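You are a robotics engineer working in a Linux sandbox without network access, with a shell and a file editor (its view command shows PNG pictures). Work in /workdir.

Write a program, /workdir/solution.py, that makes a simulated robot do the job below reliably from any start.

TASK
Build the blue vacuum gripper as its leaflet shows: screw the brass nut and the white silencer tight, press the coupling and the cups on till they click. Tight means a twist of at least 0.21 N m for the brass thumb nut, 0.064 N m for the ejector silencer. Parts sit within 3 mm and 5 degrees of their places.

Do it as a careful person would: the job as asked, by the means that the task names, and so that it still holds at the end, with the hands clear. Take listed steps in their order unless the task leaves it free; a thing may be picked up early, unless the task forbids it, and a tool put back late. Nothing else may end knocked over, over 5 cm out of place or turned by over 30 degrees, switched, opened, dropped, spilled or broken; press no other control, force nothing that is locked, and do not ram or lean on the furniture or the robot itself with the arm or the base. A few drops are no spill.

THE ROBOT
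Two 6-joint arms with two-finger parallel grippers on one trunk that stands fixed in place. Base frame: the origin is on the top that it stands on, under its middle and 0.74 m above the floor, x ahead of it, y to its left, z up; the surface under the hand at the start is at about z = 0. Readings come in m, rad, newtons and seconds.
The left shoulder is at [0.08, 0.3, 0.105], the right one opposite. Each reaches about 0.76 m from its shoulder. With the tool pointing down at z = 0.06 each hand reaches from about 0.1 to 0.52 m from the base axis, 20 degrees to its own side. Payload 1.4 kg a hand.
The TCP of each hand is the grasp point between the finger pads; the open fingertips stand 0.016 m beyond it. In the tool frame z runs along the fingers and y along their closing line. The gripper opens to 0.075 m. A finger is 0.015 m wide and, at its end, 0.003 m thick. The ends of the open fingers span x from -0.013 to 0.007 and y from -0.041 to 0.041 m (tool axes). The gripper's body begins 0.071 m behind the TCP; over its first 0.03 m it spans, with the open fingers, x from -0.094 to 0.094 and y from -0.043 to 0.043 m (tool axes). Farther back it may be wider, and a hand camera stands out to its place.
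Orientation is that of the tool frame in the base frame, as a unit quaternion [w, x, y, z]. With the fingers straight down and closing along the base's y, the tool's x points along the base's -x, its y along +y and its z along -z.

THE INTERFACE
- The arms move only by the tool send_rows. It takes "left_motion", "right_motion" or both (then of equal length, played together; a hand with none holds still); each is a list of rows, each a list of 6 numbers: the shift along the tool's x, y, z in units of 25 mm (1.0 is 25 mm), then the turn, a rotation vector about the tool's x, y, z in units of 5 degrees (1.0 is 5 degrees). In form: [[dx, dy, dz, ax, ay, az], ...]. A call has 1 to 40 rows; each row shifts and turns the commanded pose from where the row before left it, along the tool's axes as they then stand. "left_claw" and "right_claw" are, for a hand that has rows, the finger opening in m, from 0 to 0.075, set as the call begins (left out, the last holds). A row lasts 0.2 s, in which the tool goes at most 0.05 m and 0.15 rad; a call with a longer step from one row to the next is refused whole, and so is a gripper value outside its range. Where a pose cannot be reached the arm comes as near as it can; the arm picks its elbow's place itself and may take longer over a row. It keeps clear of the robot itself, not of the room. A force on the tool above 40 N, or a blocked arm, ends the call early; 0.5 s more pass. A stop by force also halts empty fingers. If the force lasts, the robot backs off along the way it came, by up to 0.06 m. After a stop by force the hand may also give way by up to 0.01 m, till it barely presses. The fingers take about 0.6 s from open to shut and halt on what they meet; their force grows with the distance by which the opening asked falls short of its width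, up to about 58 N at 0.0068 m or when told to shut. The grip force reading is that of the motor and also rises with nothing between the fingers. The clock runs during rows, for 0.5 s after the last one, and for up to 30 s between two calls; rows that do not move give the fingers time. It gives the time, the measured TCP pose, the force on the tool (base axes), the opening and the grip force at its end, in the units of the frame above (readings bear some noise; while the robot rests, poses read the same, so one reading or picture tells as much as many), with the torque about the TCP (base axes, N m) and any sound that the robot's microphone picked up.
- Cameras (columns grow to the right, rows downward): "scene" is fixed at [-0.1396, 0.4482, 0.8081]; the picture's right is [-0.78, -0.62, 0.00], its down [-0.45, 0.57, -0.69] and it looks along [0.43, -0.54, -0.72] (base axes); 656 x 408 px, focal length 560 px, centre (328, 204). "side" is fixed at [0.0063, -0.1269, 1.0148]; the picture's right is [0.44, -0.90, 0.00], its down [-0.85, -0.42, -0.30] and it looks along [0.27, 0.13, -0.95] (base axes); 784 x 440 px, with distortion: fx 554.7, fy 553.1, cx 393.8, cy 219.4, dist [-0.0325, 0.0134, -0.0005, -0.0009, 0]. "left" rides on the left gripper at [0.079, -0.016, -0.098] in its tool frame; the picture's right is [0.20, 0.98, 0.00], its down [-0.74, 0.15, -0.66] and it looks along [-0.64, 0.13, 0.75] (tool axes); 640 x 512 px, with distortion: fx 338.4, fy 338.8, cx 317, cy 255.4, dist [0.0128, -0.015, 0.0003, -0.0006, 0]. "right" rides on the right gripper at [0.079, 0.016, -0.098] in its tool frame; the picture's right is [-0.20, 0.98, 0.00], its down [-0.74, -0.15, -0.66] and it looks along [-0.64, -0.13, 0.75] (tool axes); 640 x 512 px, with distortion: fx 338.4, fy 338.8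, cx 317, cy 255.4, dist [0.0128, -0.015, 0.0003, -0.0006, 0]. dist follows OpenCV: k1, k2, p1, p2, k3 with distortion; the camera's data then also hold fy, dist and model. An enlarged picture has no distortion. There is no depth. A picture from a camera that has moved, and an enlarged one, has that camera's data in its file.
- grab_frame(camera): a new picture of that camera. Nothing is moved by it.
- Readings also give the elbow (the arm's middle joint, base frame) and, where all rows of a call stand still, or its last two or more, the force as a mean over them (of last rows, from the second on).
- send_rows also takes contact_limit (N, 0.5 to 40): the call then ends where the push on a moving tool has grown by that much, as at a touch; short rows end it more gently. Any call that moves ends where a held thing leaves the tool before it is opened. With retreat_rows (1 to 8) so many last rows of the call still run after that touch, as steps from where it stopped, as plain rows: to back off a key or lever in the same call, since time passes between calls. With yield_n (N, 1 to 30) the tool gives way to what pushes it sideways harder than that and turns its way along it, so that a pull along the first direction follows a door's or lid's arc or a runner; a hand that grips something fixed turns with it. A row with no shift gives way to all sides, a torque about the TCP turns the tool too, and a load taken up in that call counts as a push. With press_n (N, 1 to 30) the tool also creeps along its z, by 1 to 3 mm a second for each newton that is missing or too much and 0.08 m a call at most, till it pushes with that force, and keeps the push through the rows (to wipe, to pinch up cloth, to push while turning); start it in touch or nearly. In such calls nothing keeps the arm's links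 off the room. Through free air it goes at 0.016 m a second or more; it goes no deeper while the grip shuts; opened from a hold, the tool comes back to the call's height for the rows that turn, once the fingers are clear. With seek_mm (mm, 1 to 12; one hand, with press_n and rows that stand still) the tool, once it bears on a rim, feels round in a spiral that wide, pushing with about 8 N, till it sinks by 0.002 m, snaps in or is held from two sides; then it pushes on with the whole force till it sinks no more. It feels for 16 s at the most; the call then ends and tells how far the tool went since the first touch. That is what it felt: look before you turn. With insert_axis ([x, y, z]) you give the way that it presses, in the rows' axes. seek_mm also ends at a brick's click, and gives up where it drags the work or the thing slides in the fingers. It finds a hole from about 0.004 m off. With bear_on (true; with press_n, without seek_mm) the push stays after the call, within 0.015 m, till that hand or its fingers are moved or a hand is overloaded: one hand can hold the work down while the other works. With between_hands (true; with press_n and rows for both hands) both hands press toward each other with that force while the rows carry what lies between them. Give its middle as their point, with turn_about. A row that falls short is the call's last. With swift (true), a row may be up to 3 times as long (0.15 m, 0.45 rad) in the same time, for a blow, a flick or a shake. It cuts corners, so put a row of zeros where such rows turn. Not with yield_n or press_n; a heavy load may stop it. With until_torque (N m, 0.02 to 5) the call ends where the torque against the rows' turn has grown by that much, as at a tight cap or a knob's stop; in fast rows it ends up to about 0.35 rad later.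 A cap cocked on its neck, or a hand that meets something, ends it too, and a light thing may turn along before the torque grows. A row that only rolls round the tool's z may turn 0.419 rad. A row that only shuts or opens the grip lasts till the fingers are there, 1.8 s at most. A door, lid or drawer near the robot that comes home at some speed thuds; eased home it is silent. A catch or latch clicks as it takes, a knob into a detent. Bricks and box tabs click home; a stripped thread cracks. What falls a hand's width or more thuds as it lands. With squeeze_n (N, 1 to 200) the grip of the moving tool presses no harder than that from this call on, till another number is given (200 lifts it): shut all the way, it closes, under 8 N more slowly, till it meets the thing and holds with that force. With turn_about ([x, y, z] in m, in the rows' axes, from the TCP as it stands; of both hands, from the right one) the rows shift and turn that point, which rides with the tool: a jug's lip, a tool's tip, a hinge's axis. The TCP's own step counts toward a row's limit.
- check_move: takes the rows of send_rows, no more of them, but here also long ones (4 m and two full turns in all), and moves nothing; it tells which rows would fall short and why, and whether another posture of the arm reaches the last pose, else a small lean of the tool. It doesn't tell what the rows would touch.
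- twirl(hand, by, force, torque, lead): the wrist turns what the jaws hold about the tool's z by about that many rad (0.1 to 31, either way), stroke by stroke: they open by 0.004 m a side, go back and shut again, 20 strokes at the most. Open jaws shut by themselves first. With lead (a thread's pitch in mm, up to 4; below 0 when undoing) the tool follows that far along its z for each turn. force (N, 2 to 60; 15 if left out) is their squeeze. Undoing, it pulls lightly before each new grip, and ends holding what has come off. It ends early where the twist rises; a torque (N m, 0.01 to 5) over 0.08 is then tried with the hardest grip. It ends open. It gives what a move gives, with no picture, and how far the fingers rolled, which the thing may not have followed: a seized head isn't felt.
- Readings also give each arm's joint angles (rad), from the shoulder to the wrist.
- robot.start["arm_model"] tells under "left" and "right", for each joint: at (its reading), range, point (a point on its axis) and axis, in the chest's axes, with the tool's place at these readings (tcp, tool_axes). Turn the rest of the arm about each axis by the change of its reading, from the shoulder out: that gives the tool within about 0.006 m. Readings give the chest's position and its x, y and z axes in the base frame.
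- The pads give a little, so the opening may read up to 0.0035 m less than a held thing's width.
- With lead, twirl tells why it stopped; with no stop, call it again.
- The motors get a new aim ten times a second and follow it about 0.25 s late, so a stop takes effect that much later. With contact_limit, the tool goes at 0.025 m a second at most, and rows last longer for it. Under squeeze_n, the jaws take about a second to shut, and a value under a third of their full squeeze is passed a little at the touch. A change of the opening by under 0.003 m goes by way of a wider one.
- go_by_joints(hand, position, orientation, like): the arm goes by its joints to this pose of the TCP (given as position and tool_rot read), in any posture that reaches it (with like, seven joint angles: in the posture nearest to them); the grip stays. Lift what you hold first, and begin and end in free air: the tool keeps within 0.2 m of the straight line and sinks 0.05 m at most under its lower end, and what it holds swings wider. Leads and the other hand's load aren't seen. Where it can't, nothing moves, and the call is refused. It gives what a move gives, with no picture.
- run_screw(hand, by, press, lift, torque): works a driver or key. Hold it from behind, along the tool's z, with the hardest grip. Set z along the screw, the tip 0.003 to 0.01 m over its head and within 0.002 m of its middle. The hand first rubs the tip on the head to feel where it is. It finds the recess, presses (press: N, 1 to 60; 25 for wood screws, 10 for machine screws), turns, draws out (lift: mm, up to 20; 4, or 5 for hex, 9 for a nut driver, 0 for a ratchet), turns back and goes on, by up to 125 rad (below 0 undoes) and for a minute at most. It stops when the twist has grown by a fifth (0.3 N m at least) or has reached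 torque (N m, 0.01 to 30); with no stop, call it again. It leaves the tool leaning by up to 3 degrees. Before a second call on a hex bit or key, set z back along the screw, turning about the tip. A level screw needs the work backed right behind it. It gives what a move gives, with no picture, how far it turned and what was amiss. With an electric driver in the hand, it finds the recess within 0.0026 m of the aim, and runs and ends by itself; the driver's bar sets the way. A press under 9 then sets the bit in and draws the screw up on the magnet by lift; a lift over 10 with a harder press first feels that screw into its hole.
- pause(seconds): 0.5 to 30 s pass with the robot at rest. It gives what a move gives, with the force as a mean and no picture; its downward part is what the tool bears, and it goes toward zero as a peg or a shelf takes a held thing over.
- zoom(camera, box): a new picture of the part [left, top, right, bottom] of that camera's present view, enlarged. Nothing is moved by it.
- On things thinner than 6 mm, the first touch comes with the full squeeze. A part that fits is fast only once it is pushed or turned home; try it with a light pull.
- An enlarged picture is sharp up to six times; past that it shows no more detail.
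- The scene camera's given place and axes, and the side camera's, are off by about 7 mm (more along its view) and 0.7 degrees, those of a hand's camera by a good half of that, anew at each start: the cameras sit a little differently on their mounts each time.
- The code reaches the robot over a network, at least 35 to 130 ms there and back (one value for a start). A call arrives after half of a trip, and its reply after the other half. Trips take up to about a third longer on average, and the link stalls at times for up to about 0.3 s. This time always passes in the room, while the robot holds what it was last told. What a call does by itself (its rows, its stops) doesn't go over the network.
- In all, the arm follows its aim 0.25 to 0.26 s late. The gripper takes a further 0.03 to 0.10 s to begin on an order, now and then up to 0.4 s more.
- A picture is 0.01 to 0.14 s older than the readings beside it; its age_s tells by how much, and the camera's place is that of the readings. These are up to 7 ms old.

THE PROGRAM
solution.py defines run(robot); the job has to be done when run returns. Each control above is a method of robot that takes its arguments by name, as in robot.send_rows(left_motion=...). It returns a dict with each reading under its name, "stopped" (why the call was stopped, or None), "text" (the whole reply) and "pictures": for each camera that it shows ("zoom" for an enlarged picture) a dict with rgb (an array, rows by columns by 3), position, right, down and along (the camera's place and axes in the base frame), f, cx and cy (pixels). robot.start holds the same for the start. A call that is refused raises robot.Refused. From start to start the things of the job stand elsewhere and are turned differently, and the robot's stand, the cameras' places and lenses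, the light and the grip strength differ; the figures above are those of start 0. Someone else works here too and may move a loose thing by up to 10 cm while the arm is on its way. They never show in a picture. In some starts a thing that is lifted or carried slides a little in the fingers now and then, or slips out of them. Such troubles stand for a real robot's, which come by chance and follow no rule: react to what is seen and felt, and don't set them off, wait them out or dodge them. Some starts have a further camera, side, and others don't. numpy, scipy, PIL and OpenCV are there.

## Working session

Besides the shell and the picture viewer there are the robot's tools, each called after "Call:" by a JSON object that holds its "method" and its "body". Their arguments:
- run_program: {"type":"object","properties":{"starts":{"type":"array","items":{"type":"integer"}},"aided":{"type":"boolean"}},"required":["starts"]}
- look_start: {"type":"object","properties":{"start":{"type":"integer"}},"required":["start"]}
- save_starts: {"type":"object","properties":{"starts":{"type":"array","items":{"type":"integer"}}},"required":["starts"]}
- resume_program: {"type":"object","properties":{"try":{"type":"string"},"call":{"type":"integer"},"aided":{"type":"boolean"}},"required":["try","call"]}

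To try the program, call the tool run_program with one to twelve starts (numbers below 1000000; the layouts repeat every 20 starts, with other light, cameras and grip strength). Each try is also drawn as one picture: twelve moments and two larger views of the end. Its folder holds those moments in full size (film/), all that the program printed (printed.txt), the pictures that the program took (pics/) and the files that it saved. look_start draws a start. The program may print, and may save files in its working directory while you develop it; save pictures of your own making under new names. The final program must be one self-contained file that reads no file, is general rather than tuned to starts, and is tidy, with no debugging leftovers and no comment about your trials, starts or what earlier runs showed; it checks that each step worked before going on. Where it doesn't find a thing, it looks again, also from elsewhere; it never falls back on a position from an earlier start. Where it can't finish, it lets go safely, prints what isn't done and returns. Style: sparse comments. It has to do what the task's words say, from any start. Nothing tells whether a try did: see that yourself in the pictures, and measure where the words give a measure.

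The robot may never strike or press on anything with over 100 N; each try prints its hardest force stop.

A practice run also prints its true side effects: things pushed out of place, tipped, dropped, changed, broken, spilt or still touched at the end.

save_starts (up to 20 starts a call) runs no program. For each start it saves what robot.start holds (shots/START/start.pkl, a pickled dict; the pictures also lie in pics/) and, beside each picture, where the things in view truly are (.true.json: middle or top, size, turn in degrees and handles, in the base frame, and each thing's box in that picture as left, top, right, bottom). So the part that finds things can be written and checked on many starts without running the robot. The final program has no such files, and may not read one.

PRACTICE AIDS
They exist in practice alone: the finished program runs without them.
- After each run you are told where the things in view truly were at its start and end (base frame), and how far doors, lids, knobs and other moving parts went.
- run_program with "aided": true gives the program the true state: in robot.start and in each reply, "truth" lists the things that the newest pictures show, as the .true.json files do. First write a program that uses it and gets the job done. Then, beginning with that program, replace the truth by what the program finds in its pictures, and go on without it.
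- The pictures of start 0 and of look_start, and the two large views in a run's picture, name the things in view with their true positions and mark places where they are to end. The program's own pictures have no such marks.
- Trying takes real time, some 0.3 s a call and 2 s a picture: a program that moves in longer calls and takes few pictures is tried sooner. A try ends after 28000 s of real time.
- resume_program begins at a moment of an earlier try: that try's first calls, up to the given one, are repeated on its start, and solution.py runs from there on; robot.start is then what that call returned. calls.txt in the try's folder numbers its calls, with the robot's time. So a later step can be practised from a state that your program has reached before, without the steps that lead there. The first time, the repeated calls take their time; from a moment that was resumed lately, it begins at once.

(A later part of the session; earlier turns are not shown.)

```bash
cd /workdir; cat dev/p2_vision.py
```

```text
# ---------------------------------------------------------------- seeing

class View:
    """A picture with the pose of its camera."""

    def __init__(self, picture, pose=None):
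        axes = [picture['right'], picture['down'], picture['along']]
        self.pose = frame(picture['position'], squared(axes)) if pose is None else pose
        self.focal = np.array([picture['f'], picture.get('fy', picture['f'])])
        self.centre = np.array([picture['cx'], picture['cy']])
        self.dist = np.array(picture.get('dist', np.zeros(5)))
        self.size = np.array(picture['rgb'].shape[1::-1])
        smooth = cv2.GaussianBlur(picture['rgb'].astype(np.float32), (0, 0), 0.7)
        red, green, blue = np.moveaxis(np.log(smooth + 8), -1, 0)
        self.tones = np.dstack([(red + green + blue) / 3, red - green, blue - green])
        self.signal = np.sqrt(smooth + 8)

    @property
    def eye(self):
        return self.pose[:3, 3]

    def bend(self, n):
        k1, k2, p1, p2, k3 = self.dist
        x, y = n[..., 0], n[..., 1]
        r = np.minimum(x * x + y * y, 2.0)
        gain = 1 + r * (k1 + r * (k2 + r * k3))
        return np.stack([x * gain + 2 * p1 * x * y + p2 * (r + 2 * x * x),
                         y * gain + 2 * p2 * x * y + p1 * (r + 2 * y * y)], -1)

    def depth(self, points):
        return (points - self.eye) @ self.pose[:3, 2]

    def pixel(self, points):
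        local = (points - self.eye) @ self.pose[:3, :3]
        return self.bend(np.clip(local[..., :2] / np.maximum(local[..., 2:], 5 * MM), -9, 9)) * self.focal + self.centre

    def ray(self, pixels):
        target = (np.asarray(pixels, float) - self.centre) / self.focal
        n = target
        for _ in range(4):
            n = n + target - self.bend(n)
        return np.concatenate([n, np.ones_like(n[..., :1])], -1) @ self.pose[:3, :3].T

    def on_level(self, pixels, height):
        ray = self.ray(pixels)
        return self.eye + ray * (height - self.eye[2]) / np.minimum(ray[..., 2:], -1e-3)

    def shows(self, pixels, border=3):
        return ((pixels > border) & (pixels < self.size - 1 - border)).all(-1)

    def scale(self, point):
        """Pixels to the metre at that point."""
        return self.focal[0] / max(self.depth(point), 0.02)

    def colours(self):
        light, red, blue = np.moveaxis(cv2.GaussianBlur(self.tones, (0, 0), 0.6), -1, 0)
        mat = (red < -0.22) & (red > -0.65) & (blue < 0.05) & (blue > -0.35)
        level = 4.6
        if (mat & (light > 4)).mean() > 0.05:
            level, mat_red, mat_blue = np.median(self.tones[mat & (light > 4)], axis=0)
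            red, blue = red - mat_red - 0.38, blue - mat_blue - 0.13
        warm = red + 0.5 * blue
        dark = light < level - 0.8
        return {'brass': (blue < -0.42) & (warm < 0),
                'orange': (red > 0.3) & (warm >= 0),
                'blue': (blue > 0.17) & (red < -0.4),
                'pale': (np.abs(red + 0.03) < 0.17) & (np.abs(blue) < 0.2) & (light > level - 0.6),
                'dark': dark,
                'mat': (np.abs(red + 0.38) < 0.15) & (np.abs(blue + 0.13) < 0.17) & ~dark}

    def draw(self, canvas, points, value=1, corner=(0, 0)):
        if len(points):
            hull = cv2.convexHull(((self.pixel(points) - corner) * 8).round().astype(np.int32))
            cv2.fillConvexPoly(canvas, hull, value, shift=3)

    def cover(self, things, margin=0):
        canvas = np.zeros(self.size[::-1], np.uint8)
        for thing in things:
            for points, _ in thing.shape.pieces:
                self.draw(canvas, in_front(self, apply(thing.pose, points)))
        return cv2.dilate(canvas, np.ones((2 * margin + 1,) * 2, np.uint8)) > 0


def in_front(view, points, near=0.02):
    """The corners of a convex solid, cut off where it reaches behind the camera."""
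    depth = view.depth(points) - near
    front, back = points[depth > 0], points[depth <= 0]
    share = (depth[depth > 0][:, None] / (depth[depth > 0][:, None] - depth[depth <= 0]))[..., None]
    return np.r_[front, (front[:, None] + share * (back - front[:, None])).reshape(-1, 3)]


def sample(image, pixels):
    pixels = pixels.astype(np.float32)
    return cv2.remap(image, pixels[..., 0], pixels[..., 1], cv2.INTER_LINEAR, borderMode=cv2.BORDER_REPLICATE)


def hidden(points, eye, things, margin=0.0):
    """Which points lie behind one of the things, seen from the eye."""
    covered = np.zeros(len(points), bool)
    way = unit(eye - points)
    for thing in things:
        along = ((thing.middle - points) * way).sum(1)
        miss = norm(points + along[:, None] * way - thing.middle)
        reach = thing.shape.reach + margin
        near = np.flatnonzero(~covered & (miss < reach) & (along > -reach))
        if len(near):
            first = np.maximum(along[near] - reach, 0.4 * MM + 2 * margin)
            last = np.minimum(along[near] + reach, norm(eye - points[near]))
            steps = first[:, None] + (last - first)[:, None] * np.linspace(0, 1, 60)
            local = apply(inverse(thing.pose), points[near, None] + steps[..., None] * way[near, None])
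            inside = thing.shape.gap(local) < margin if margin else thing.shape.contains(local)
            covered[near] = inside.any(1)
    return covered


def outline(view, things, others):
    """The visible edges of the things: points, their pixels and the normals in the picture."""
    points, ahead = [], []
    for thing in things:
        edges = thing.shape.edges(apply(inverse(thing.pose), view.eye))
        points.append(apply(thing.pose, edges[:, :3]))
        ahead.append(apply(thing.pose, edges[:, :3] + 0.1 * MM * edges[:, 3:]))
    points, ahead = np.vstack(points), np.vstack(ahead)
    pixels = view.pixel(points)
    keep = view.shows(pixels) & (view.depth(points) > 0.03)
    keep[keep] = ~hidden(points[keep], view.eye, things)
    keep[keep] = ~hidden(points[keep], view.eye, others, 0.8 * MM)
    tangents = unit(view.pixel(ahead[keep]) - pixels[keep])
    return points[keep], pixels[keep], tangents[:, ::-1] * [-1, 1]


def best_shift(view, pixels, normals, reach):
    """The shift in the picture, up to reach pixels, that lays an outline on the most edges, and its worth."""
    step = max(1.0, reach / 14)
    signal = cv2.GaussianBlur(view.signal, (0, 0), 0.6 * step)
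    grid = np.arange(-reach, reach + 0.1, step)
    shifts = np.stack(np.meshgrid(grid, grid), -1).reshape(-1, 2)
    spots = pixels + shifts[:, None]
    change = norm(sample(signal, spots + normals * step) - sample(signal, spots - normals * step))
    score = (change / (change + 1.0)).mean(1) * (1 - 0.1 * (shifts ** 2).sum(1) / reach ** 2)
    return shifts[np.argmax(score)], score.max()


def find_edges(view, pixels, normals, reach):
    """For each point, the offset along its normal of the likeliest edge, and that edge's strength."""
    offsets = np.arange(-int(reach) - 2, int(reach) + 2.1, 0.5)
    spots = pixels[:, None] + normals[:, None] * offsets[:, None]
    side = normals[:, None, ::-1] * [-1, 1]
    profile = sum(sample(view.signal, spots + k * side) for k in (-1.5, 0, 1.5)) / 3
    change = norm(profile[:, 4:] - profile[:, :-4])
    left, mid, right = change[:, :-2], change[:, 1:-1], change[:, 2:]
    offsets = offsets[3:-3]
    worth = np.sqrt(mid) * ((mid >= left) & (mid > right)) * np.exp(-0.7 * (offsets / reach) ** 2)
    k = np.argmax(worth, axis=1)
    a, b, c = (values[np.arange(len(k)), k] for values in (left, mid, right))
    between = np.clip(0.25 * (a - c) / np.minimum(a - 2 * b + c, -1e-6), -0.25, 0.25)
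    return offsets[k] + between, b * (worth.max(1) > 0)


@dataclass
class Fit:
    pose: np.ndarray
    support: float
    count: int
    information: np.ndarray


def fit_pose(views, things, others=(), search=4 * MM, spread=(4 * MM, 4 * DEG), first=1.5 * MM):
    """Lays the edges of rigidly joined things on the pictures and gives the pose of the first."""
    start = pose = things[0].pose
    origin = inverse(start)
    prior = np.diag(1 / np.repeat(spread, 3) ** 2) if len(spread) == 2 else np.diag(1 / np.square(spread))

    def outlines():
        return [(view, *outline(view, placed(things, pose @ origin), others)) for view in views]

    view, points, pixels, normals = outlines()[0]
    if search and len(points) > 8:
        middle = points.mean(0)
        shift = best_shift(view, pixels, normals, search * view.scale(middle))[0] / view.scale(middle)
        start = pose = shifted(pose, view.pose[:3, :2] @ shift)
    support, count, information = 0.0, 0, np.zeros((6, 6))
    for reach in first * np.array([1, 0.6, 0.35, 0.2, 0.2]):
        matches = []
        for view, points, pixels, normals in outlines():
            if len(points):
                span = max(reach * view.scale(points.mean(0)), 1.5)
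                offsets, strength = find_edges(view, pixels, normals, span)
                matches.append((view, apply(inverse(pose), points), pixels + normals * offsets[:, None], normals,
                                np.clip(strength / 0.4 - 0.4, 0, 1), np.full(len(points), max(span / 3, 0.5))))
        if sum(len(match[1]) for match in matches) < 12:
            return Fit(pose, 0.0, 0, information)
        trust, width = (np.concatenate([match[k] for match in matches]) for k in (4, 5))

        def errors(at):
            return np.concatenate([((v.pixel(apply(at, local)) - seen) * n).sum(1) for v, local, seen, n, *_ in matches])

        slope = (np.array([errors(at) for at in nudged(pose, np.eye(6) * 1e-6)]) - errors(pose)).T / 1e-6
        for _ in range(4):
            error = errors(pose)
            weight = trust / (1 + (error / width) ** 2) ** 2 / (3 * width) ** 2
            information = slope.T @ (weight[:, None] * slope)
            pull = slope.T @ (weight * error) + prior @ difference(pose, start)
            pose = nudged(pose, -np.linalg.solve(information + prior, pull))
        good = (trust > 0.3) & (np.abs(errors(pose)) < 1.5 * width)
        support, count = good.mean(), int(good.sum())
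    return Fit(pose, support, count, information)


def search_pose(view, things, others):
    """As fit_pose, from a guess that may be centimetres and some degrees off."""
    start = things[0].pose
    points, _, normals = outline(view, things, others)
    if len(points) < 30:
        return Fit(start, 0.0, 0, np.zeros((6, 6)))
    scale, guesses = view.scale(points.mean(0)), []
    for yaw, nearer in zip(*grid(np.arange(-9, 10, 3) * DEG, [-14 * MM, 0, 14 * MM])):
        pose = nudged(start, np.r_[unit(view.eye - points.mean(0)) * nearer, UP * yaw])
        shift, worth = best_shift(view, view.pixel(apply(pose @ inverse(start), points[::2])), normals[::2], 28 * MM * scale)
        guesses.append((worth, shifted(pose, view.pose[:3, :2] @ shift / scale)))
    fits = []
    for _, pose in sorted(guesses, key=lambda guess: -guess[0])[:8]:
        for first in (7 * MM, 3 * MM):
            fit = fit_pose([view], placed(things, pose @ inverse(start)), others, 0, (10 * MM, 4 * DEG), first)
            pose = fit.pose
        fits.append(fit)
        if fit.support > 0.7:
            break
    return max(fits, key=lambda fit: fit.support)


def placed(things, pose):
    return [thing.at(pose @ thing.pose) for thing in things]


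def silhouette(view, thing, corner, size):
    """For each of the thing's colours, where it shows in a window of the picture."""
    canvas = np.zeros(size[::-1], np.uint8)
    pieces = [(apply(thing.pose, points), colour) for points, colour in thing.shape.pieces]
    names = sorted({colour for _, colour in pieces})
    for points, colour in sorted(pieces, key=lambda piece: -norm(piece[0].mean(0) - view.eye)):
        view.draw(canvas, points, names.index(colour) + 1, corner)
    return {name: canvas == k + 1 for k, name in enumerate(names)}


def match(view, colours, free, thing, middle, extent):
    """Slides a resting part over a blob of colour; gives how well it explains it, and where."""
    level = thing.middle[2]
    thing = thing.at(shifted(thing.pose, view.on_level(middle, level) - thing.middle))
    pixels = view.pixel(apply(thing.pose, thing.shape.corners))
    corner, size = np.floor(pixels.min(0)).astype(int) - 1, np.ceil(np.ptp(pixels, axis=0)).astype(int) + 3
    if size.max() > 500:
        return -np.inf, thing
    slide = np.maximum(np.abs(extent - size) // 2, size // 4) + 3
    window = np.stack(np.meshgrid(*[np.arange(c - s, c + n + s) for c, n, s in zip(corner, size, slide)]), -1)
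    inside = view.shows(window, 0)
    x, y = np.moveaxis(np.clip(window, 0, view.size - 1), -1, 0)
    gain = 0
    for colour, mask in silhouette(view, thing, corner, size).items():
        worth = np.where(colours[colour][y, x], 1, np.where(colours['mat'][y, x], -1, -0.2)) * (inside & free[y, x])
        gain = gain + cv2.matchTemplate(worth.astype(np.float32), mask.astype(np.float32), cv2.TM_CCORR)
    _, best, _, at = cv2.minMaxLoc(gain)
    thing.pose = shifted(thing.pose, view.on_level(view.pixel(thing.middle) + at - slide, level) - thing.middle)
    return best * (1.12 if lean(thing.pose) < 0.1 else 1), thing


KINDS = {'pale': ('plate', 'rack', 'silencer'), 'orange': ('cup',), 'brass': ('stem', 'nut'),
         'blue': ('coupling',), 'dark': ('coupling',)}


def spot(view, colours, free):
    """The parts that stand out from the mat in the free pixels of a picture."""
    found, free = [], free.copy()
    for colour, names in KINDS.items():
        left = cv2.morphologyEx(colours[colour].astype(np.uint8), cv2.MORPH_OPEN, np.ones((3, 3))) > 0
        for _ in range(12):
            count, labels, stats, centres = cv2.connectedComponentsWithStats((left & free).astype(np.uint8))
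            areas = [stats[k, 4] / view.scale(view.on_level(centres[k], 0.015)) ** 2 * (stats[k, 4] > 20)
                     for k in range(1, count)]
            if max(areas, default=0) < (8 * MM) ** 2:
                break
            blob = labels == np.argmax(areas) + 1
            pixels = np.argwhere(blob)[:, ::-1]
            extent = np.ptp(pixels, axis=0)
            tries = [match(view, colours, free, Thing(name, SHAPES[name], rest), pixels.mean(0), extent)
                     for name in names for rest in RESTS[name]]
            tries = [match(view, colours, free, thing, view.pixel(thing.middle), extent)
                     for _, thing in sorted(tries, key=lambda result: -result[0])[:8]]
            thing = max(tries, key=lambda result: result[0])[1]
            shown = silhouette(view, thing, (0, 0), view.size)
            whole = np.any(list(shown.values()), axis=0)
            grown = cv2.dilate(whole.astype(np.uint8), np.ones((7, 7))) > 0
            right = sum((mask & colours[name] & free).sum() for name, mask in shown.items())
            visible = (whole & free).sum() / max(whole.sum(), 1)
            in_frame = view.shows(view.pixel(apply(thing.pose, thing.shape.corners)), 0).mean()
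            fill, spill = right / max((whole & free).sum(), 1), colours[colour][grown & ~whole].mean() if whole.any() else 1
            note('blob', colour, thing.name, round(lean(thing.pose) / DEG), thing.middle, np.array([fill, spill, visible, in_frame]), level=2)  #D
            if fill > 0.55 and spill < 0.45 and visible * in_frame > 0.6:
                thing.score = fill * (visible * in_frame) ** 2 * view.scale(thing.middle) * MM
                found.append(thing)
                free &= ~grown
            if thing not in found or not (blob & whole).any():
                left &= ~blob
    return found
```

```bash
cd /workdir; cat dev/p3_arm.py
```

```text
# ---------------------------------------------------------------- arms

JOINTS = [0, 1, 3, 4, 5, 6]
FRICTION = np.array([4, 10, 8, 7, 7, 6]) * 1e-3  # how far each motor trails its aim, rad
PLAY = np.array([1.7, 0.7, 0.3, 0.6, 1.2, 0.5]) * 1e-3  # how far each link trails its motor, rad
SAG = np.array([0, 13.3, -8.1, 103, 90, 0]) * 1e-3  # rad for each kg m that a joint bears
MASSES = np.triu(np.tile([1.0, 0.6, 0.4, 0.9], (6, 1)), -1)
# What is unknown at each start: joint offsets, the arm's footing, the camera's seat.
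SPREAD = np.r_[0.012, 0.015, 0.015, 0.05, 0.03, 0.06, [1.5 * MM] * 3, 6e-3, 6e-3, 3e-3, [4 * MM] * 3, [5e-3] * 3]
STILL = [0.0] * 6
WIDEST = 0.075
FINGERTIP = 16 * MM


def finger_section(h):
    """The corners (x, y from the pad, z) of a finger at h mm from its tip."""
    thick = np.interp(h, [0, 28, 51, 87], [2.8, 7.7, 17.4, 28])
    return np.array([(x, y, 16.4 - h) for x in (7, -5.6 - 0.86 * h) for y in (0, thick)]) * MM


FINGER = [Block(np.r_[finger_section(a), finger_section(b)]) for a, b in ((0, 28), (28, 87))]
FINGER_OUTLINE = np.array([(7.0, 17.4, -35), (6.8, 7.7, -11.5), (6.6, 2.8, 16.6), (6.2, 0, 15.6), (-5.4, 0, 15.4),
                           (-28.7, 0.56, -12)]) * MM
FINGER_POINTS = np.vstack([np.linspace(section[k], section[k + 2], 3 + h // 9) for k in (0, 1)
                           for h in (0, 4, 8, 13, 18, 24, 30, 37, 45, 54, 64, 75, 87) for section in [finger_section(h)]])
PALM = box((-92, 10), (-47, 47), (-101, -70))
FOOT = Lathe([(42, 0), (42, 60), (58, 60), (58, 150)])
FOOT_PLATE = box((-38, 38), (-104, 104), (0, 3))


def read_pose(reply, side):
    w, x, y, z = reply[side + '_tool_rot']
    return frame(reply[side + '_position'], Rotation.from_quat([x, y, z, w]).as_matrix())


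def both_fingers(points, opening):
    return [(points + SIDEWAYS * opening / 2) * [1, side, 1] for side in (1, -1)]


def reachable(q):
    return np.isfinite(q).all(-1)


class Arm:
    """One arm. Joint angles are as read; poses are true ones, by way of the calibration."""

    def __init__(self, robot, side):
        self.robot, self.side = robot, side
        self.inward = 1 if side == 'right' else -1
        model, chest = robot.start['arm_model'][side], np.array(robot.start['chest position'])
        self.rest, self.limits = np.array(model['at'])[JOINTS], np.array(model['range'])[JOINTS]
        self.points, self.axes = np.array(model['point'])[JOINTS] + chest, unit(np.array(model['axis'])[JOINTS])
        self.rest_tool = frame(model['tcp'] + chest, squared(model['tool_axes']))
        self.spans = np.diff(np.r_[self.points, [self.rest_tool[:3, 3]]], axis=0)[..., None]
        self.lens = View(robot.start['pictures'][side])
        self.given_mount = inverse(read_pose(robot.start, side)) @ self.lens.pose
        self.errors, self.seat, self.seat_weight = np.zeros(18), np.zeros(6), np.zeros((6, 6))
        self.seated, self.sightings = False, []
        self.drag = np.zeros(6)  # which way friction holds each joint back, -1 to 1
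        self.read(robot.start)
        self.aim = self.motor
        self.held = None  # a Thing, in the tool frame

    # -- geometry

    def chain(self, q):
        """The tool's pose, and each joint's point and axis."""
        turns = rot(self.axes * (q - self.rest)[..., None])
        for k in range(1, 6):
            turns[..., k, :, :] = turns[..., k - 1, :, :] @ turns[..., k, :, :]
        spans = (turns @ self.spans)[..., 0]
        ends = self.points[0] + np.cumsum(spans, -2)
        tool = frame(ends[..., 5, :], turns[..., 5, :, :] @ self.rest_tool[:3, :3])
        return tool, ends - spans, (turns @ self.axes[..., None])[..., 0]

    def invert(self, pose, q=None):
        """The angles for a pose; NaN where there are none."""
        if q is None:
            wrist = apply(pose, [-0.044, 0, -0.17]) - self.points[0]
            bearing = np.arctan2(wrist[..., 1], wrist[..., 0])
            roll = (bearing - np.arctan2(pose[..., 1, 1], pose[..., 0, 1]) + 1.5 * np.pi) % (2 * np.pi) - np.pi
            q = np.stack(np.broadcast_arrays(bearing * self.inward, 0.2, 1.6, 1.2, np.pi / 2, roll * self.inward), -1)
        for _ in range(16):
            tool, points, axes = self.chain(q)
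            miss = difference(pose, tool)
            found = np.abs(miss).max(-1) < 2e-5
            if found.all():
                break
            slope = np.concatenate([cross(axes, tool[..., None, :3, 3] - points), axes], -1)
            step = np.linalg.solve(slope @ slope.swapaxes(-1, -2) + 1e-7 * np.eye(6), slope @ miss[..., None])[..., 0]
            q = q + step / np.maximum(1, 2 * np.abs(step).max(-1, keepdims=True))
        return np.where(found[..., None], q, np.nan)

    def bend(self, q, errors):
        tool, points, axes = self.chain(q)
        weights = np.concatenate([points[..., 2:5, :], apply(tool, [0, 0, -0.11])[..., None, :]], -2)
        levers = ((weights[..., None, :, :] - points[..., None, :]) * cross(axes, UP)[..., None, :]).sum(-1)
        return errors[..., :6] + SAG * (levers * MASSES).sum(-1)

    def footing(self, errors):
        """Where the arm stands, given that its tool starts about where it is read."""
        bent = self.chain(self.rest + self.bend(self.rest, errors))[0]
        return nudged(frame(self.rest_tool[:3, 3] + 2.8 * MM * UP), errors[..., 6:12]) @ frame(-bent[..., :3, 3])

    def tool(self, q=None, errors=None):
        q, errors = self.q if q is None else q, self.errors if errors is None else errors
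        return self.footing(errors) @ self.chain(q + self.bend(q, errors))[0]

    def camera(self, q=None, errors=None):
        return self.tool(q, errors) @ nudged(self.given_mount, (self.errors if errors is None else errors)[..., 12:])

    def joints_for(self, pose, seed=None, margin=0.03):
        """The angles that put the tool there; NaN where it is out of reach."""
        true = self.invert(inverse(self.footing(self.errors)) @ pose, seed)
        q = true - self.bend(true - self.bend(true, self.errors), self.errors)
        within = (q > self.limits[:, 0] + margin) & (q < self.limits[:, 1] - margin)
        return np.where(within.all(-1, keepdims=True), q, np.nan)

    def limbs(self, q):
        """Balls that cover the camera, the wrist, the forearm and the upper arm."""
        footing = self.footing(self.errors)
        tool, points, axes = self.chain(q + self.bend(q, self.errors))
        near = np.array([(86, 16 * self.inward, -106), (60, 10 * self.inward, -105), (30, 0, -105), (-44, 0, -110),
                         (-44, 0, -150)]) * MM
        motor = points[..., 4:5, :] - axes[..., 4:5, :] * self.inward * np.array([[-0.04], [0.01], [0.048]])
        share = np.linspace(0, 1, 6)[:, None]
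        rods = [points[..., k:k + 1, :] * (1 - share) + points[..., k - 1:k, :] * share for k in (3, 2)]
        radii = np.r_[20, 13, 15, 40, 36, 40, 42, 40, 45, [38] * 4, 55, 55, [42] * 4, 48] * MM
        return apply(footing, np.concatenate([apply(tool, near), motor, *rods], -2)), radii

    def gaps(self, q, things, opening, load=None):
        """The least gap between the arm, with its load, and the things or its own foot."""
        points = np.vstack(both_fingers(FINGER_POINTS, opening) + [PALM.corners])
        if load is not None:
            points = np.r_[points, apply(load.pose, load.shape.corners[::1 + len(load.shape.corners) // 60])]
            points = np.r_[points, apply(load.pose, load.shape.edges(UP)[::3, :3])]
        hand, (limbs, radii) = apply(self.tool(q), points), self.limbs(q)
        own = clearance(np.concatenate([hand, limbs[..., :8, :]], -2), np.r_[np.zeros(len(points)), radii[:8]],
                        things + [Thing('arm', FOOT, frame(self.points[0] * [1, 1, 0]))])
        return np.minimum(own, clearance(limbs[..., 8:-2, :], radii[8:-2], things))

    def fingers(self, tool=None):
        return [Thing('finger', Block(points), self.tool() if tool is None else tool) for block in FINGER
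                for points in both_fingers(block.corners, self.width)]

    def bulk(self):
        """The whole arm, as things that are in the way or in the picture."""
        limbs, radii = self.limbs(self.q)
        foot = frame(self.points[0] * [1, 1, 0])
        return self.fingers() + [Thing('arm', PALM, self.tool()), Thing('arm', Balls(limbs[3:], radii[3:]), frame()),
                                 Thing('arm', FOOT, foot), Thing('arm', FOOT_PLATE, foot),
                                 Thing('camera', Balls(limbs[:3], radii[:3]), frame())]

    # -- calibration

    def calibrate(self, body, free=False):
        """Finds the errors that best explain the sightings of the body; with free, the body's pose too."""
        q, seen, weights = (np.array(column) for column in zip(*self.sightings))
        spread = np.r_[SPREAD, np.array([0.05, 0.05, 1 * MM, 0.01, 0.01, 0.1]) if free else np.full(6, 1e-6)]
        x = np.r_[self.errors, np.zeros(6)]
        for _ in range(4):
            tries = x + np.r_[[np.zeros(24)], np.eye(24) * 1e-6][:, None]
            miss = difference(self.camera(q, tries[..., :18]) @ seen, nudged(body, tries[..., 18:]))
            miss = (weights @ miss[..., None])[..., 0]
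            miss = (miss / np.sqrt(1 + (miss[0] ** 2).sum(-1, keepdims=True) / 20)).reshape(25, -1)
            slope = (miss[1:] - miss[0]) / 1e-6
            curve, pull = slope @ slope.T + np.diag(1 / spread ** 2), slope @ miss[0] + x / spread ** 2
            curve[12:18, 12:18] += self.seat_weight
            pull[12:18] += self.seat_weight @ (x[12:18] - self.seat)
            x = x - np.linalg.solve(curve, pull)
        self.errors = x[:18]
        return nudged(body, x[18:])

    def find_seat(self):
        """Finds how the camera sits on the hand, from the outline of the open fingers."""
        view = self.look(apply(self.tool(), [0, 0, -0.005]), 0.1)
        view.pose = self.given_mount
        edges = [line_edge(a, b, 1.2 * MM)[1:-1] if norm(a - b) > 4 * MM else line_edge(a, b, 0.4 * MM)[1:-1]
                 for corners in both_fingers(FINGER_OUTLINE, self.width) for a, b in zip(corners, corners[1:])]
        jaws = Block(np.eye(4)[:, :3] * MM + 0.2 * UP, np.vstack(edges))
        pivot = frame(self.given_mount[:3, 3])
        jaws.lines[:, :3] -= pivot[:3, 3]
        fit = fit_pose([view], [Thing('fingers', jaws, pivot)], (), 11 * MM, (5 * MM, 5e-3), 4 * MM)
        fit = fit_pose([view], [Thing('fingers', jaws, fit.pose)], (), 0, (5 * MM, 5e-3), 0.8 * MM)
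        show(view, 'seat', [Thing('fingers', jaws, fit.pose)], text=f'{fit.support:.2f}')  #D
        if fit.support < 0.6:
            return False
        self.seat = difference(pivot @ inverse(fit.pose) @ self.given_mount, self.given_mount)
        self.seat_weight = np.linalg.inv(np.linalg.inv(fit.information + np.diag(1 / SPREAD[12:] ** 2))
                                         + np.diag([0.15 * MM] * 3 + [1e-4] * 3) ** 2)
        self.errors[12:] = self.seat
        note('seat', self.side, self.seat * 1e3, fit.support)  #D
        return True

    # -- moving

    def read(self, reply):
        self.reply = reply
        angles = np.array(reply[self.side + '_joint angles'])[JOINTS]
        refined = self.invert(read_pose(reply, self.side), angles)
        self.motor = refined if reachable(refined) else angles
        self.width = reply[self.side + '_grip_width']
        self.force = np.array(reply.get(self.side + '_mean force', reply[self.side + '_contact_force']))
        self.moment = np.array(reply[self.side + '_moment'])

    @property
    def q(self):
        return self.motor - self.drag * PLAY

    def rows(self, aims):
        rows, last = [], self.chain(self.aim)[0]
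        for goal in self.chain(np.array(aims))[0]:
            step = difference(goal, last)
            count = int(1 + max(norm(step[:3]) / 0.045, norm(step[3:]) / 0.145))
            for _ in range(count):
                rows.append(np.r_[step[:3] @ last[:3, :3] / 0.025, step[3:] @ last[:3, :3] / (5 * DEG)] / count)
                last = nudged(last, step / count)
        return [row.tolist() for row in rows]

    def send(self, rows, opening=None, **options):
        if opening is not None:
            options[self.side + '_claw'] = float(np.clip(opening, 0, WIDEST))
        for k in range(0, len(rows), 40):
            self.read(self.robot.send_rows(**{self.side + '_motion': rows[k:k + 40]}, **options))
            if self.reply['stopped']:
                break

    def lost_aim(self):
        self.aim, self.drag = self.motor, np.zeros(6)

    def follow(self, path, opening=None, wait=0, **options):
        """Runs through joint angles, leading each joint by as much as its friction holds it back."""
        last, drag, aims = self.q, self.drag, []
        for q in path:
            drag = drag + (np.sign(q - last) - drag) * np.clip(np.abs(q - last) / 1.5e-3 - 0.3, 0, 1)
            aims.append(self.aim + q - self.q + (drag - self.drag) * (FRICTION + PLAY))
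            last = q
        self.send(self.rows(aims) + [STILL] * wait, opening, **options)
        if self.reply['stopped']:
            self.lost_aim()
        else:
            self.aim, self.drag = aims[-1], np.clip(drag + (last + drag * PLAY - self.motor) / FRICTION, -1, 1)
        note('  moved', len(path), difference(self.tool(), self.tool(last)) * 1e3, 'F', self.force, 'M', self.moment, 'w', self.width * 1e3, self.reply['stopped'], level=1)  #D
        return not self.reply['stopped']

    def line(self, goal, step):
        """Joint angles along the straight way to a pose."""
        way = difference(goal, self.tool())
        count = int(1 + max(norm(way[:3]) / step, norm(way[3:]) / 0.13))
        return self.joints_for(nudged(self.tool(), np.linspace(way / count, way, count)), self.q, margin=0.003)

    def sweep(self, start, goal, step=0.036):
        """Joint angles evenly spaced from start to goal."""
        tools = self.chain(np.linspace(start, goal, 5))[0]
        ways = difference(tools[1:], tools[:-1])
        count = int(1 + 4 * max(norm(ways[:, :3]).max(), norm(ways[:, 3:]).max() * 0.277) / step)
        return np.linspace(start, goal, count + 1)[1:]

    def move(self, goal, step=0.02, **options):
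        path = self.line(goal, step)
        if not reachable(path).all():
            raise Trouble(f'the {self.side} arm cannot reach the place')
        return self.follow(path, **options)

    def settle(self, goal, within, tries=5, point=(0, 0, 0)):
        """Corrects until a point of the tool lies that near to where the goal has it."""
        for _ in range(tries):
            miss = apply(self.tool(), point) - apply(goal, point)
            if norm(miss * [1, 1, 0.6]) < within and norm(difference(self.tool(), goal)[3:]) < 0.4 * DEG + 8 * within:
                return True
            self.move(goal, step=0.01)
        return False

    def grip(self, opening, force=200, wait=4):
        self.send([STILL] * wait, opening, squeeze_n=force)
        note('  grip', opening, force, 'w', self.width * 1e3, self.reply[self.side + '_finger_force'], 'F', self.force, level=1)  #D

    def look(self, around=None, size=0.0):
        """The hand camera's whole picture, or the part of it that spans that size around a point."""
        if around is None:
            picture = self.robot.grab_frame(camera=self.side)['pictures'][self.side]
        else:
            self.lens.pose = self.camera()
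            half = np.clip(size * self.lens.scale(around) / 2, 43, 250) * np.array([1.25, 1])
            middle = np.clip(self.lens.pixel(around), half, self.lens.size - half)
            window = np.r_[middle - half, middle + half].tolist()
            picture = self.robot.zoom(camera=self.side, box=window)['pictures']['zoom']
        view = View(picture)
        motor = self.invert(view.pose @ inverse(self.given_mount), self.motor)
        if reachable(motor):
            self.motor = motor
        view.pose, view.q = self.camera(), self.q
        return view
```

```bash
cd /workdir; cat dev/p4_cell.py; cat dev/sheet.py; ls runs/010_start0 | tr '\n' ' '
```

```text
# ---------------------------------------------------------------- the bench

class Leaflet:
    """A card that leans back from its foot. Where it stands is narrowed down as it comes into view."""
    SHIFTS = np.array(grid(np.arange(-28, 29, 4), np.arange(-60, 61, 5), [0])).T * MM

    def __init__(self, foot, right, left):
        self.corners = np.array([(foot + dx, y, z) for y in (right, left) for dx, z in ((0, -45), (130, 225), (195, -45))]) * MM
        steps = np.arange(3, 40, 6)
        face = [(foot + 5, y, -35, 1) for y in np.linspace(right + 10, left - 10, 20)]
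        front = [(foot - 8, y, -45, -1) for y in np.linspace(right + 10, left - 10, 20)]
        ends = [(foot + 10, end + way * side * step, -25, side) for end, way in ((right, 1), (left, -1))
                for side in (1, -1) for step in steps]
        marks = np.array(face + front + ends, float)
        self.marks, self.pale = marks[:, :3] * MM + self.SHIFTS[:, None], marks[:, 3]
        self.votes = np.zeros(len(self.SHIFTS))
        self.update()

    def update(self):
        likely = self.SHIFTS[self.votes > self.votes.max() - 3]
        margins = np.array(grid([likely[:, 0].min() - 5 * MM], [likely[:, 1].min() - 4 * MM, likely[:, 1].max() + 4 * MM], [0])).T
        self.thing = Thing('leaflet', Block((self.corners + margins[:, None]).reshape(-1, 3)), frame())

    def observe(self, view, body, colours, free):
        points = apply(body, self.marks)
        pixels = view.pixel(points)
        u, v = np.moveaxis(np.clip(pixels, 0, view.size - 1).astype(int), -1, 0)
        seen = view.shows(pixels) & (view.depth(points) > 0.05) & free[v, u]
        self.votes -= (seen & np.where(self.pale > 0, colours['mat'][v, u], colours['pale'][v, u])).sum(1)
        self.update()


class Bench:
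    """What is known of the bench, and the ways of the arms over it."""

    def __init__(self, robot):
        self.arms = [Arm(robot, side) for side in ('right', 'left')]
        self.body = None
        self.fitted = []  # parts on the body, in its frame
        self.loose = []
        self.leaflets = [Leaflet(*place) for place in LEAFLETS]
        self.outlooks = {}
        self.unseen = np.zeros((0, 3))

    def fixtures(self):
        if self.body is None:
            return [POLE]
        return [POLE] + placed(BODY + self.fitted + SURROUNDINGS + [card.thing for card in self.leaflets], self.body)

    def other(self, arm):
        return self.arms[arm is self.arms[0]]

    def obstacles(self, arm, but=None):
        return self.fixtures() + [thing for thing in self.loose if thing is not but] + self.other(arm).bulk()

    # -- moving about

    def raised(self, arm, q, heights):
        """Joint angles over q, with the hand leaning outward as far as the wrist needs it."""
        tool = arm.tool(q)
        outward = cross(unit((tool[:3, 3] - arm.points[0]) * [1, 1, 0]), UP)
        rise, tilt = grid(heights, np.array([0, 5, 10, 16, 24, 34]) * DEG)
        options = arm.joints_for(nudged(tool, np.c_[np.outer(rise, UP), np.outer(tilt, outward)]), q)
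        return [row[reachable(row)][0] for row in options.reshape(len(heights), -1, 6) if reachable(row).any()]

    def route(self, arm, goal, opening):
        """Corners of a free way from where the arm is to the goal; the lowest such way comes first."""
        things = self.obstacles(arm)
        ends = np.array([arm.q, goal])
        room, places = arm.gaps(ends, things, opening, arm.held), arm.tool(ends)[:, :3, 3]
        known = {}

        def free(a, b):
            key = a.tobytes() + b.tobytes()
            if key not in known:
                path = arm.sweep(a, b, 0.012)
                far = norm(arm.tool(path)[:, None, :3, 3] - places)
                need = np.minimum((0.8 * room - 1 * MM + 0.2 * far).min(1), 12 * MM)
                known[key] = (arm.gaps(path, things, opening, arm.held) > np.minimum(need, room.min() + need.clip(0))).all()
            return known[key]

        heights = [0.02, 0.045, 0.075, 0.11]
        starts, goals = ([q] + self.raised(arm, q, heights) for q in ends)
        folded = [np.r_[q[0], arm.joints_for(self.parking(arm))[1:5], q[5]] for q in ends]
        ways = [[arm.q, a, b, goal] for a in starts for b in goals]
        ways += [[arm.q, a, *middle, b, goal] for a in starts[1:] or starts for b in goals[1:] or goals
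                 for middle in ([folded[0]], [folded[1]], [(folded[0] + folded[1]) / 2], folded)]
        for way in sorted(ways, key=lambda way: len(way) + norm(np.diff(arm.tool(np.array(way))[:, :3, 3], axis=0)).sum()):
            way = [q for k, q in enumerate(way) if k == 0 or q is not way[k - 1] and np.abs(q - way[k - 1]).max() > 0]
            if all(free(a, b) for a, b in sorted(zip(way, way[1:]), key=lambda leg: norm(leg[0] - leg[1]))):
                return way
        raise Trouble(f'no free way for the {arm.side} arm')

    def travel(self, arm, goal, opening=None):
        way = self.route(arm, goal, max(arm.width, opening or 0))
        note('travel', arm.side, len(way), arm.tool(goal)[:3, 3], level=1)  #D
        for corner in way[1:]:
            if not arm.follow(arm.sweep(arm.q, corner, 0.025 if arm.held else 0.036), opening, wait=1):
                raise Trouble(f'the {arm.side} arm was stopped: {arm.reply["stopped"]}')

    def parking(self, arm):
        return hand_pose(arm.points[0] * [1, 1, 0] + [0.16, -0.03 * arm.inward, 0.19], -0.2 * arm.inward, 0.2)

    def park(self, arm):
        goal = arm.joints_for(self.parking(arm))
        if np.abs(goal - arm.q).max() > 0.1:
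            self.travel(arm, goal)

    # -- finding the body

    def sight_body(self, arm, view, others, wide=False):
        """Fits the body in a hand camera's picture and adds that to the arm's calibration."""
        things = placed(BODY, self.body)
        others = others + arm.fingers() + placed(self.fitted, self.body)
        fit = fit_pose([view], things, others, 5 * MM, (5 * MM, 1.5 * DEG), 2.5 * MM)
        if wide or fit.support < 0.55:
            fit = max(fit, search_pose(view, things, others), key=lambda fit: fit.support)
        fit = fit_pose([view], placed(BODY, fit.pose), others, 0, (5 * MM, 2 * DEG), 1 * MM)
        show(view, 'body', placed(BODY, fit.pose), others, f'{fit.support:.2f} {fit.count}')  #D
        note('body', arm.side, round(fit.support, 2), fit.count, difference(fit.pose, self.body) * 1e3)  #D
        if fit.support < 0.55 or fit.count < 60:
            return None
        spread = 2 * np.linalg.inv(fit.information + np.eye(6)) + np.diag([0.4 * MM] * 3 + [2e-3] * 3) ** 2
        arm.sightings.append((view.q, inverse(view.pose) @ fit.pose, np.linalg.cholesky(np.linalg.inv(spread)).T))
        return fit.pose

    def guess_body(self, view):
        """The pose of the biggest blue top that is about as long as the body."""
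        count, labels = cv2.connectedComponents(view.colours()['blue'].astype(np.uint8))
        best, pose = 0, None
        for k in np.flatnonzero(np.bincount(labels.ravel())[1:] > 500) + 1:
            points = view.on_level(np.argwhere(labels == k)[:, ::-1], BODY_TOP - 3 * MM)[:, :2]
            middle, size, angle = cv2.minAreaRect(points.astype(np.float32))
            if 0.16 < max(size) < 0.27 and 0.05 < min(size) < 0.13 and len(points) > best:
                yaw = (angle + 90 * (size[0] > size[1]) + 90) % 180 - 90
                best, pose = len(points), frame([*middle, BODY_TOP]) @ spun(yaw * DEG)
        return pose

    def find_body(self):
        arm = self.arms[0]
        for reach, bearing, yaw, tilt in ((0.17, 30, 40, 15), (0.17, 55, 65, 15), (0.2, 10, 15, 15), (0.24, 40, 40, 25),
                                          (0.2, 55, 40, 5), (0.2, 20, 60, 5), (0.28, 55, 70, 25)):
            place = arm.points[0] * [1, 1, 0] + [reach * np.cos(bearing * DEG), reach * np.sin(bearing * DEG), 0.17]
            self.travel(arm, arm.joints_for(hand_pose(place, yaw * DEG, tilt * DEG)))
            view = arm.look()
            show(view, 'find')  #D
            arm.seated = arm.seated or arm.find_seat()
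            self.body = self.guess_body(view)
            if self.body is not None:
                seen = self.sight_body(arm, arm.look(self.body[:3, 3], 0.22), [], wide=True)
                if seen is not None:
                    self.body = arm.calibrate(frame([*seen[:2, 3], BODY_TOP]), free=True)
                    return
            self.body = None
        raise Trouble('the blue body was not found')

    def calibrate(self, arm):
        """Views the body from three postures that differ as much as they can."""
        q, cameras = self.viewpoints(arm)
        marks = apply(self.body, BODY[0].shape.corners[:4])
        worth = []
        for arm.lens.pose in cameras:
            pixels = arm.lens.pixel(marks)
            shown = arm.lens.shows(pixels, 25) & (pixels[:, 1] < 235) & (arm.lens.depth(marks) > 0.05)
            way = arm.lens.eye - self.body[:3, 3]
            worth.append(shown.mean() ** 2 * unit(way)[2] / max(norm(way), 0.2))
        worth = np.array(worth)
        for _ in range(7):
            if len(arm.sightings) >= 3 and arm.seated:
                break
            novelty = np.min([norm(q - seen[0]) for seen in arm.sightings] + [np.ones(len(q))], axis=0)
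            best = np.argmax(worth * novelty)
            worth[norm(q - q[best]) < 0.2] = 0
            try:
                self.travel(arm, q[best])
            except Trouble:
                continue
            arm.seated = arm.seated or arm.find_seat()
            view = arm.look(self.body[:3, 3], 0.2)
            if self.sight_body(arm, view, [], wide=not arm.sightings) is not None:
                first = arm is self.arms[0]
                self.body = arm.calibrate(frame([*self.body[:2, 3], BODY_TOP]) if first else self.body, free=first)
                self.observe(arm, arm.look())
        note('calibrated', arm.side, arm.errors * 1e3, difference(self.body, frame()) * 1e3)  #D
        if len(arm.sightings) < 2 or not arm.seated:
            raise Trouble(f'the {arm.side} hand could not be calibrated on the body')

    # -- finding the parts

    def viewpoints(self, arm):
        """Free postures high over the mat, and where the camera is in each."""
        if arm not in self.outlooks:
            reach, bearing, yaw, tilt, height = grid([0.16, 0.24, 0.32, 0.4], np.arange(-45, 106, 15) * DEG * arm.inward,
                                                     np.arange(-90, 91, 30) * DEG, [0, 0.3], [0.145, 0.2])
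            places = arm.points[0] * [1, 1, 0] + np.c_[reach * np.cos(bearing), reach * np.sin(bearing), height]
            q = arm.joints_for(hand_pose(places, bearing + yaw, tilt), margin=0.06)
            q = q[reachable(q)]
            self.outlooks[arm] = q[arm.gaps(q, self.obstacles(arm), WIDEST) > 25 * MM]
        return self.outlooks[arm], arm.camera(self.outlooks[arm])

    def mat(self):
        """Places on the mat where a part may lie."""
        x, y = grid(np.arange(-0.36, 0.26, 0.02), np.arange(TAPES[0] - 0.01, TAPES[1] + 0.02, 0.02))
        points = apply(self.body, np.c_[x, y, np.full(len(x), 0.012 - BODY_TOP)])
        things = self.fixtures() + [Thing('arm', FOOT, frame(arm.points[0] * [1, 1, 0])) for arm in self.arms]
        return points[(clearance(points[:, None], np.zeros(1), things) > 8 * MM) & (points[:, 0] > -0.02)]

    def observe(self, arm, view):
        """Updates the loose parts from a whole picture."""
        colours = view.colours()
        own = arm.bulk()[:-1] + ([arm.held.at(arm.tool() @ arm.held.pose)] if arm.held else [])
        free = ~view.cover(own + self.other(arm).bulk() + [POLE] + placed(BODY + self.fitted, self.body), 5)
        for card in self.leaflets:
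            card.observe(view, self.body, colours, free)
        free &= ~view.cover(self.fixtures(), 5)
        pixels = np.moveaxis(np.indices(view.size[::-1])[::-1], 0, -1)
        ground = view.on_level(pixels, 0)
        across = apply(inverse(self.body), ground)[..., 1]
        free &= (norm(ground - view.eye) < 0.6) & (across > TAPES[0] - 0.08) & (across < TAPES[1] + 0.08) & (ground[..., 0] > -0.06)
        for tape in TAPES:
            near = colours['brass'] & free & (np.abs(across - tape) < 0.02)
            if near.any() and np.ptp(ground[near][:, 0]) > 0.07:
                colours['brass'] &= np.abs(across - np.median(across[near])) > 7.5 * MM
        found = [thing for thing in spot(view, colours, free) if norm(thing.middle - view.eye) < 0.5]

        def in_sight(points):
            u, v = np.moveaxis(np.clip(view.pixel(points), 0, view.size - 1).astype(int), -1, 0)
            return view.shows(view.pixel(points), 8) & free[v, u] & (norm(points - view.eye) < 0.45)

        for old in list(self.loose):
            twin = next((new for new in found if norm(new.middle - old.middle) < 22 * MM), None)
            if twin is not None and twin.name == old.name and (twin.score > old.score or flat_distance(twin.pose, old.pose) > 12 * MM and twin.score > 0.6 * old.score):
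                old.pose, old.score = twin.pose, twin.score
            elif twin is not None and twin.name != old.name and twin.score > old.score:
                self.loose.remove(old)
                continue
            elif twin is None and in_sight(apply(old.pose, old.shape.corners)).all():
                u, v = view.pixel(old.middle).astype(int)
                if colours['mat'][v - 2:v + 3, u - 2:u + 3].mean() > 0.5 or view.scale(old.middle) * MM > 1.2 * old.score:
                    self.loose.remove(old)
            if twin is not None:
                found.remove(twin)
        self.loose += found
        self.unseen = self.unseen[~(in_sight(self.unseen) & in_sight(self.unseen + 0.02 * UP))]
        show(view, 'observe', self.loose, free=free)  #D
        note('observe', arm.side, len(self.unseen), [f'{t.name[:3]}{lean(t.pose) / DEG:.0f}' for t in self.loose])  #D

    def count(self, name):
        return sum(thing.name == name for thing in self.loose + self.fitted)

    def survey(self, enough, near=None):
        """Looks over the parts of the mat not yet seen, those near a place first, until enough() holds."""
        tried = []
        while not enough() and len(self.unseen) and len(tried) < 14:
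            weight = np.ones(len(self.unseen)) if near is None else 1 / (1 + (norm(self.unseen - near) / 0.1) ** 2)
            options = []
            for arm in self.arms:
                for q, arm.lens.pose in zip(*self.viewpoints(arm)):
                    pixels, way = arm.lens.pixel(self.unseen), arm.lens.eye - self.unseen
                    beside = (pixels[:, 1] < 185) | (pixels[:, 1] < 330) & (np.abs(pixels[:, 0] - 320 + 45 * arm.inward) > 210)
                    over = apply(inverse(self.body), self.unseen + way * 0.025 / way[:, 2:])
                    shown = arm.lens.shows(pixels, 25) & beside & (norm(way) < 0.42) & (BODY[0].shape.gap(over) > 0.012)
                    if not any(arm is other and norm(q - seen) < 0.3 for other, seen in tried):
                        options.append((weight @ shown / (1 + 0.1 * norm(q - arm.q)), arm, q))
            worth, arm, q = max(options, key=lambda option: option[0])
            if worth == 0:
                break
            tried.append((arm, q))
            try:
                self.park(self.other(arm))
                self.travel(arm, q, WIDEST)
            except Trouble:
                continue
            self.observe(arm, arm.look())
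        return enough()

    def start(self):
        for arm in self.arms:
            back = hand_pose(arm.tool()[:3, 3] * [0.65, 1, 0] + 0.14 * UP, 0.0)
            arm.move(back, step=0.036, opening=WIDEST)
            self.park(arm)
        self.find_body()
        self.unseen = self.mat()
        for arm in self.arms:
            self.park(self.other(arm))
            self.calibrate(arm)
import sys,glob,cv2,numpy as np
d=sys.argv[1]; pat=sys.argv[2]; n=int(sys.argv[3]) if len(sys.argv)>3 else 4; w=int(sys.argv[4]) if len(sys.argv)>4 else 480
fs=sorted(glob.glob(f'/workdir/runs/{d}/v*.jpg'))
if pat[0].isdigit():
    keep=set()
    for p in pat.split(','):
        a=p.split('-'); keep|=set(range(int(a[0]),int(a[-1])+1))
    fs=[f for f in fs if int(f.split('/')[-1][1:4]) in keep]
else: fs=[f for f in fs if any(p in f.split('/')[-1] for p in pat.split(','))]
ims=[cv2.resize(cv2.imread(f),(w,int(w*.8)),interpolation=cv2.INTER_AREA) for f in fs[:30]]
while len(ims)%n: ims.append(0*ims[0])
cv2.imwrite('/tmp/v.png',np.vstack([np.hstack(ims[k:k+n]) for k in range(0,len(ims),n)])); print(len(fs))
calls.txt film film.png log.txt pics printed.txt solution.py texts.txt v001_find.jpg v001_find.pkl v002_seat.jpg v002_seat.pkl v003_body.jpg v003_body.pkl v004_body.jpg v004_body.pkl v005_observe.jpg v005_observe.pkl v006_body.jpg v006_body.pkl v007_observe.jpg v007_observe.pkl v008_seat.jpg v008_seat.pkl v009_body.jpg v009_body.pkl v010_observe.jpg v010_observe.pkl v011_body.jpg v011_body.pkl v012_observe.jpg v012_observe.pkl v013_body.jpg v013_body.pkl v014_observe.jpg v014_observe.pkl v015_observe.jpg v015_observe.pkl v016_observe.jpg v016_observe.pkl v017_observe.jpg v017_observe.pkl v018_observe.jpg v018_observe.pkl v019_observe.jpg v019_observe.pkl v020_observe.jpg v020_observe.pkl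 v021_observe.jpg v021_observe.pkl v022_observe.jpg v022_observe.pkl v023_part.jpg v023_part.pkl v024_part.jpg v024_part.pkl v025_held.jpg v025_held.pkl v026_held.jpg v026_held.pkl v027_body.jpg v027_body.pkl v028_held.jpg v028_held.pkl v029_body.jpg v029_body.pkl v030_body.jpg v030_body.pkl v031_fitted.jpg v031_fitted.pkl v032_observe.jpg v032_observe.pkl v033_part.jpg v033_part.pkl v034_part.jpg v034_part.pkl v035_held.jpg v035_held.pkl v036_held.jpg v036_held.pkl v037_body.jpg v037_body.pkl v038_held.jpg v038_held.pkl v039_body.jpg v039_body.pkl v040_held.jpg v040_held.pkl v041_body.jpg v041_body.pkl v042_held.jpg v042_held.pkl v043_body.jpg v043_body.pkl v044_held.jpg v044_held.pkl v045_body.jpg v045_body.pkl v046_body.jpg v046_body.pkl v047_fitted.jpg v047_fitted.pkl v048_observe.jpg v048_observe.pkl v049_part.jpg v049_part.pkl v050_part.jpg v050_part.pkl v051_held.jpg v051_held.pkl v052_held.jpg v052_held.pkl v053_body.jpg v053_body.pkl v054_held.jpg v054_held.pkl v055_body.jpg v055_body.pkl v056_held.jpg v056_held.pkl v057_body.jpg v057_body.pkl v058_held.jpg v058_held.pkl v059_body.jpg v059_body.pkl v060_held.jpg v060_held.pkl v061_body.jpg v061_body.pkl v062_body.jpg v062_body.pkl v063_fitted.jpg v063_fitted.pkl v064_observe.jpg v064_observe.pkl v065_part.jpg v065_part.pkl v066_part.jpg v066_part.pkl v067_held.jpg v067_held.pkl v068_held.jpg v068_held.pkl v069_body.jpg v069_body.pkl v070_held.jpg v070_held.pkl v071_body.jpg v071_body.pkl v072_held.jpg v072_held.pkl v073_body.jpg v073_body.pkl v074_held.jpg v074_held.pkl v075_body.jpg v075_body.pkl v076_held.jpg v076_held.pkl v077_body.jpg v077_body.pkl v078_body.jpg v078_body.pkl v079_fitted.jpg v079_fitted.pkl 
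```

```bash
cd /workdir; python dev/sheet.py 010_start0 29,30,31,45,47,61,63,77,79 3 640
```

```text
9
```

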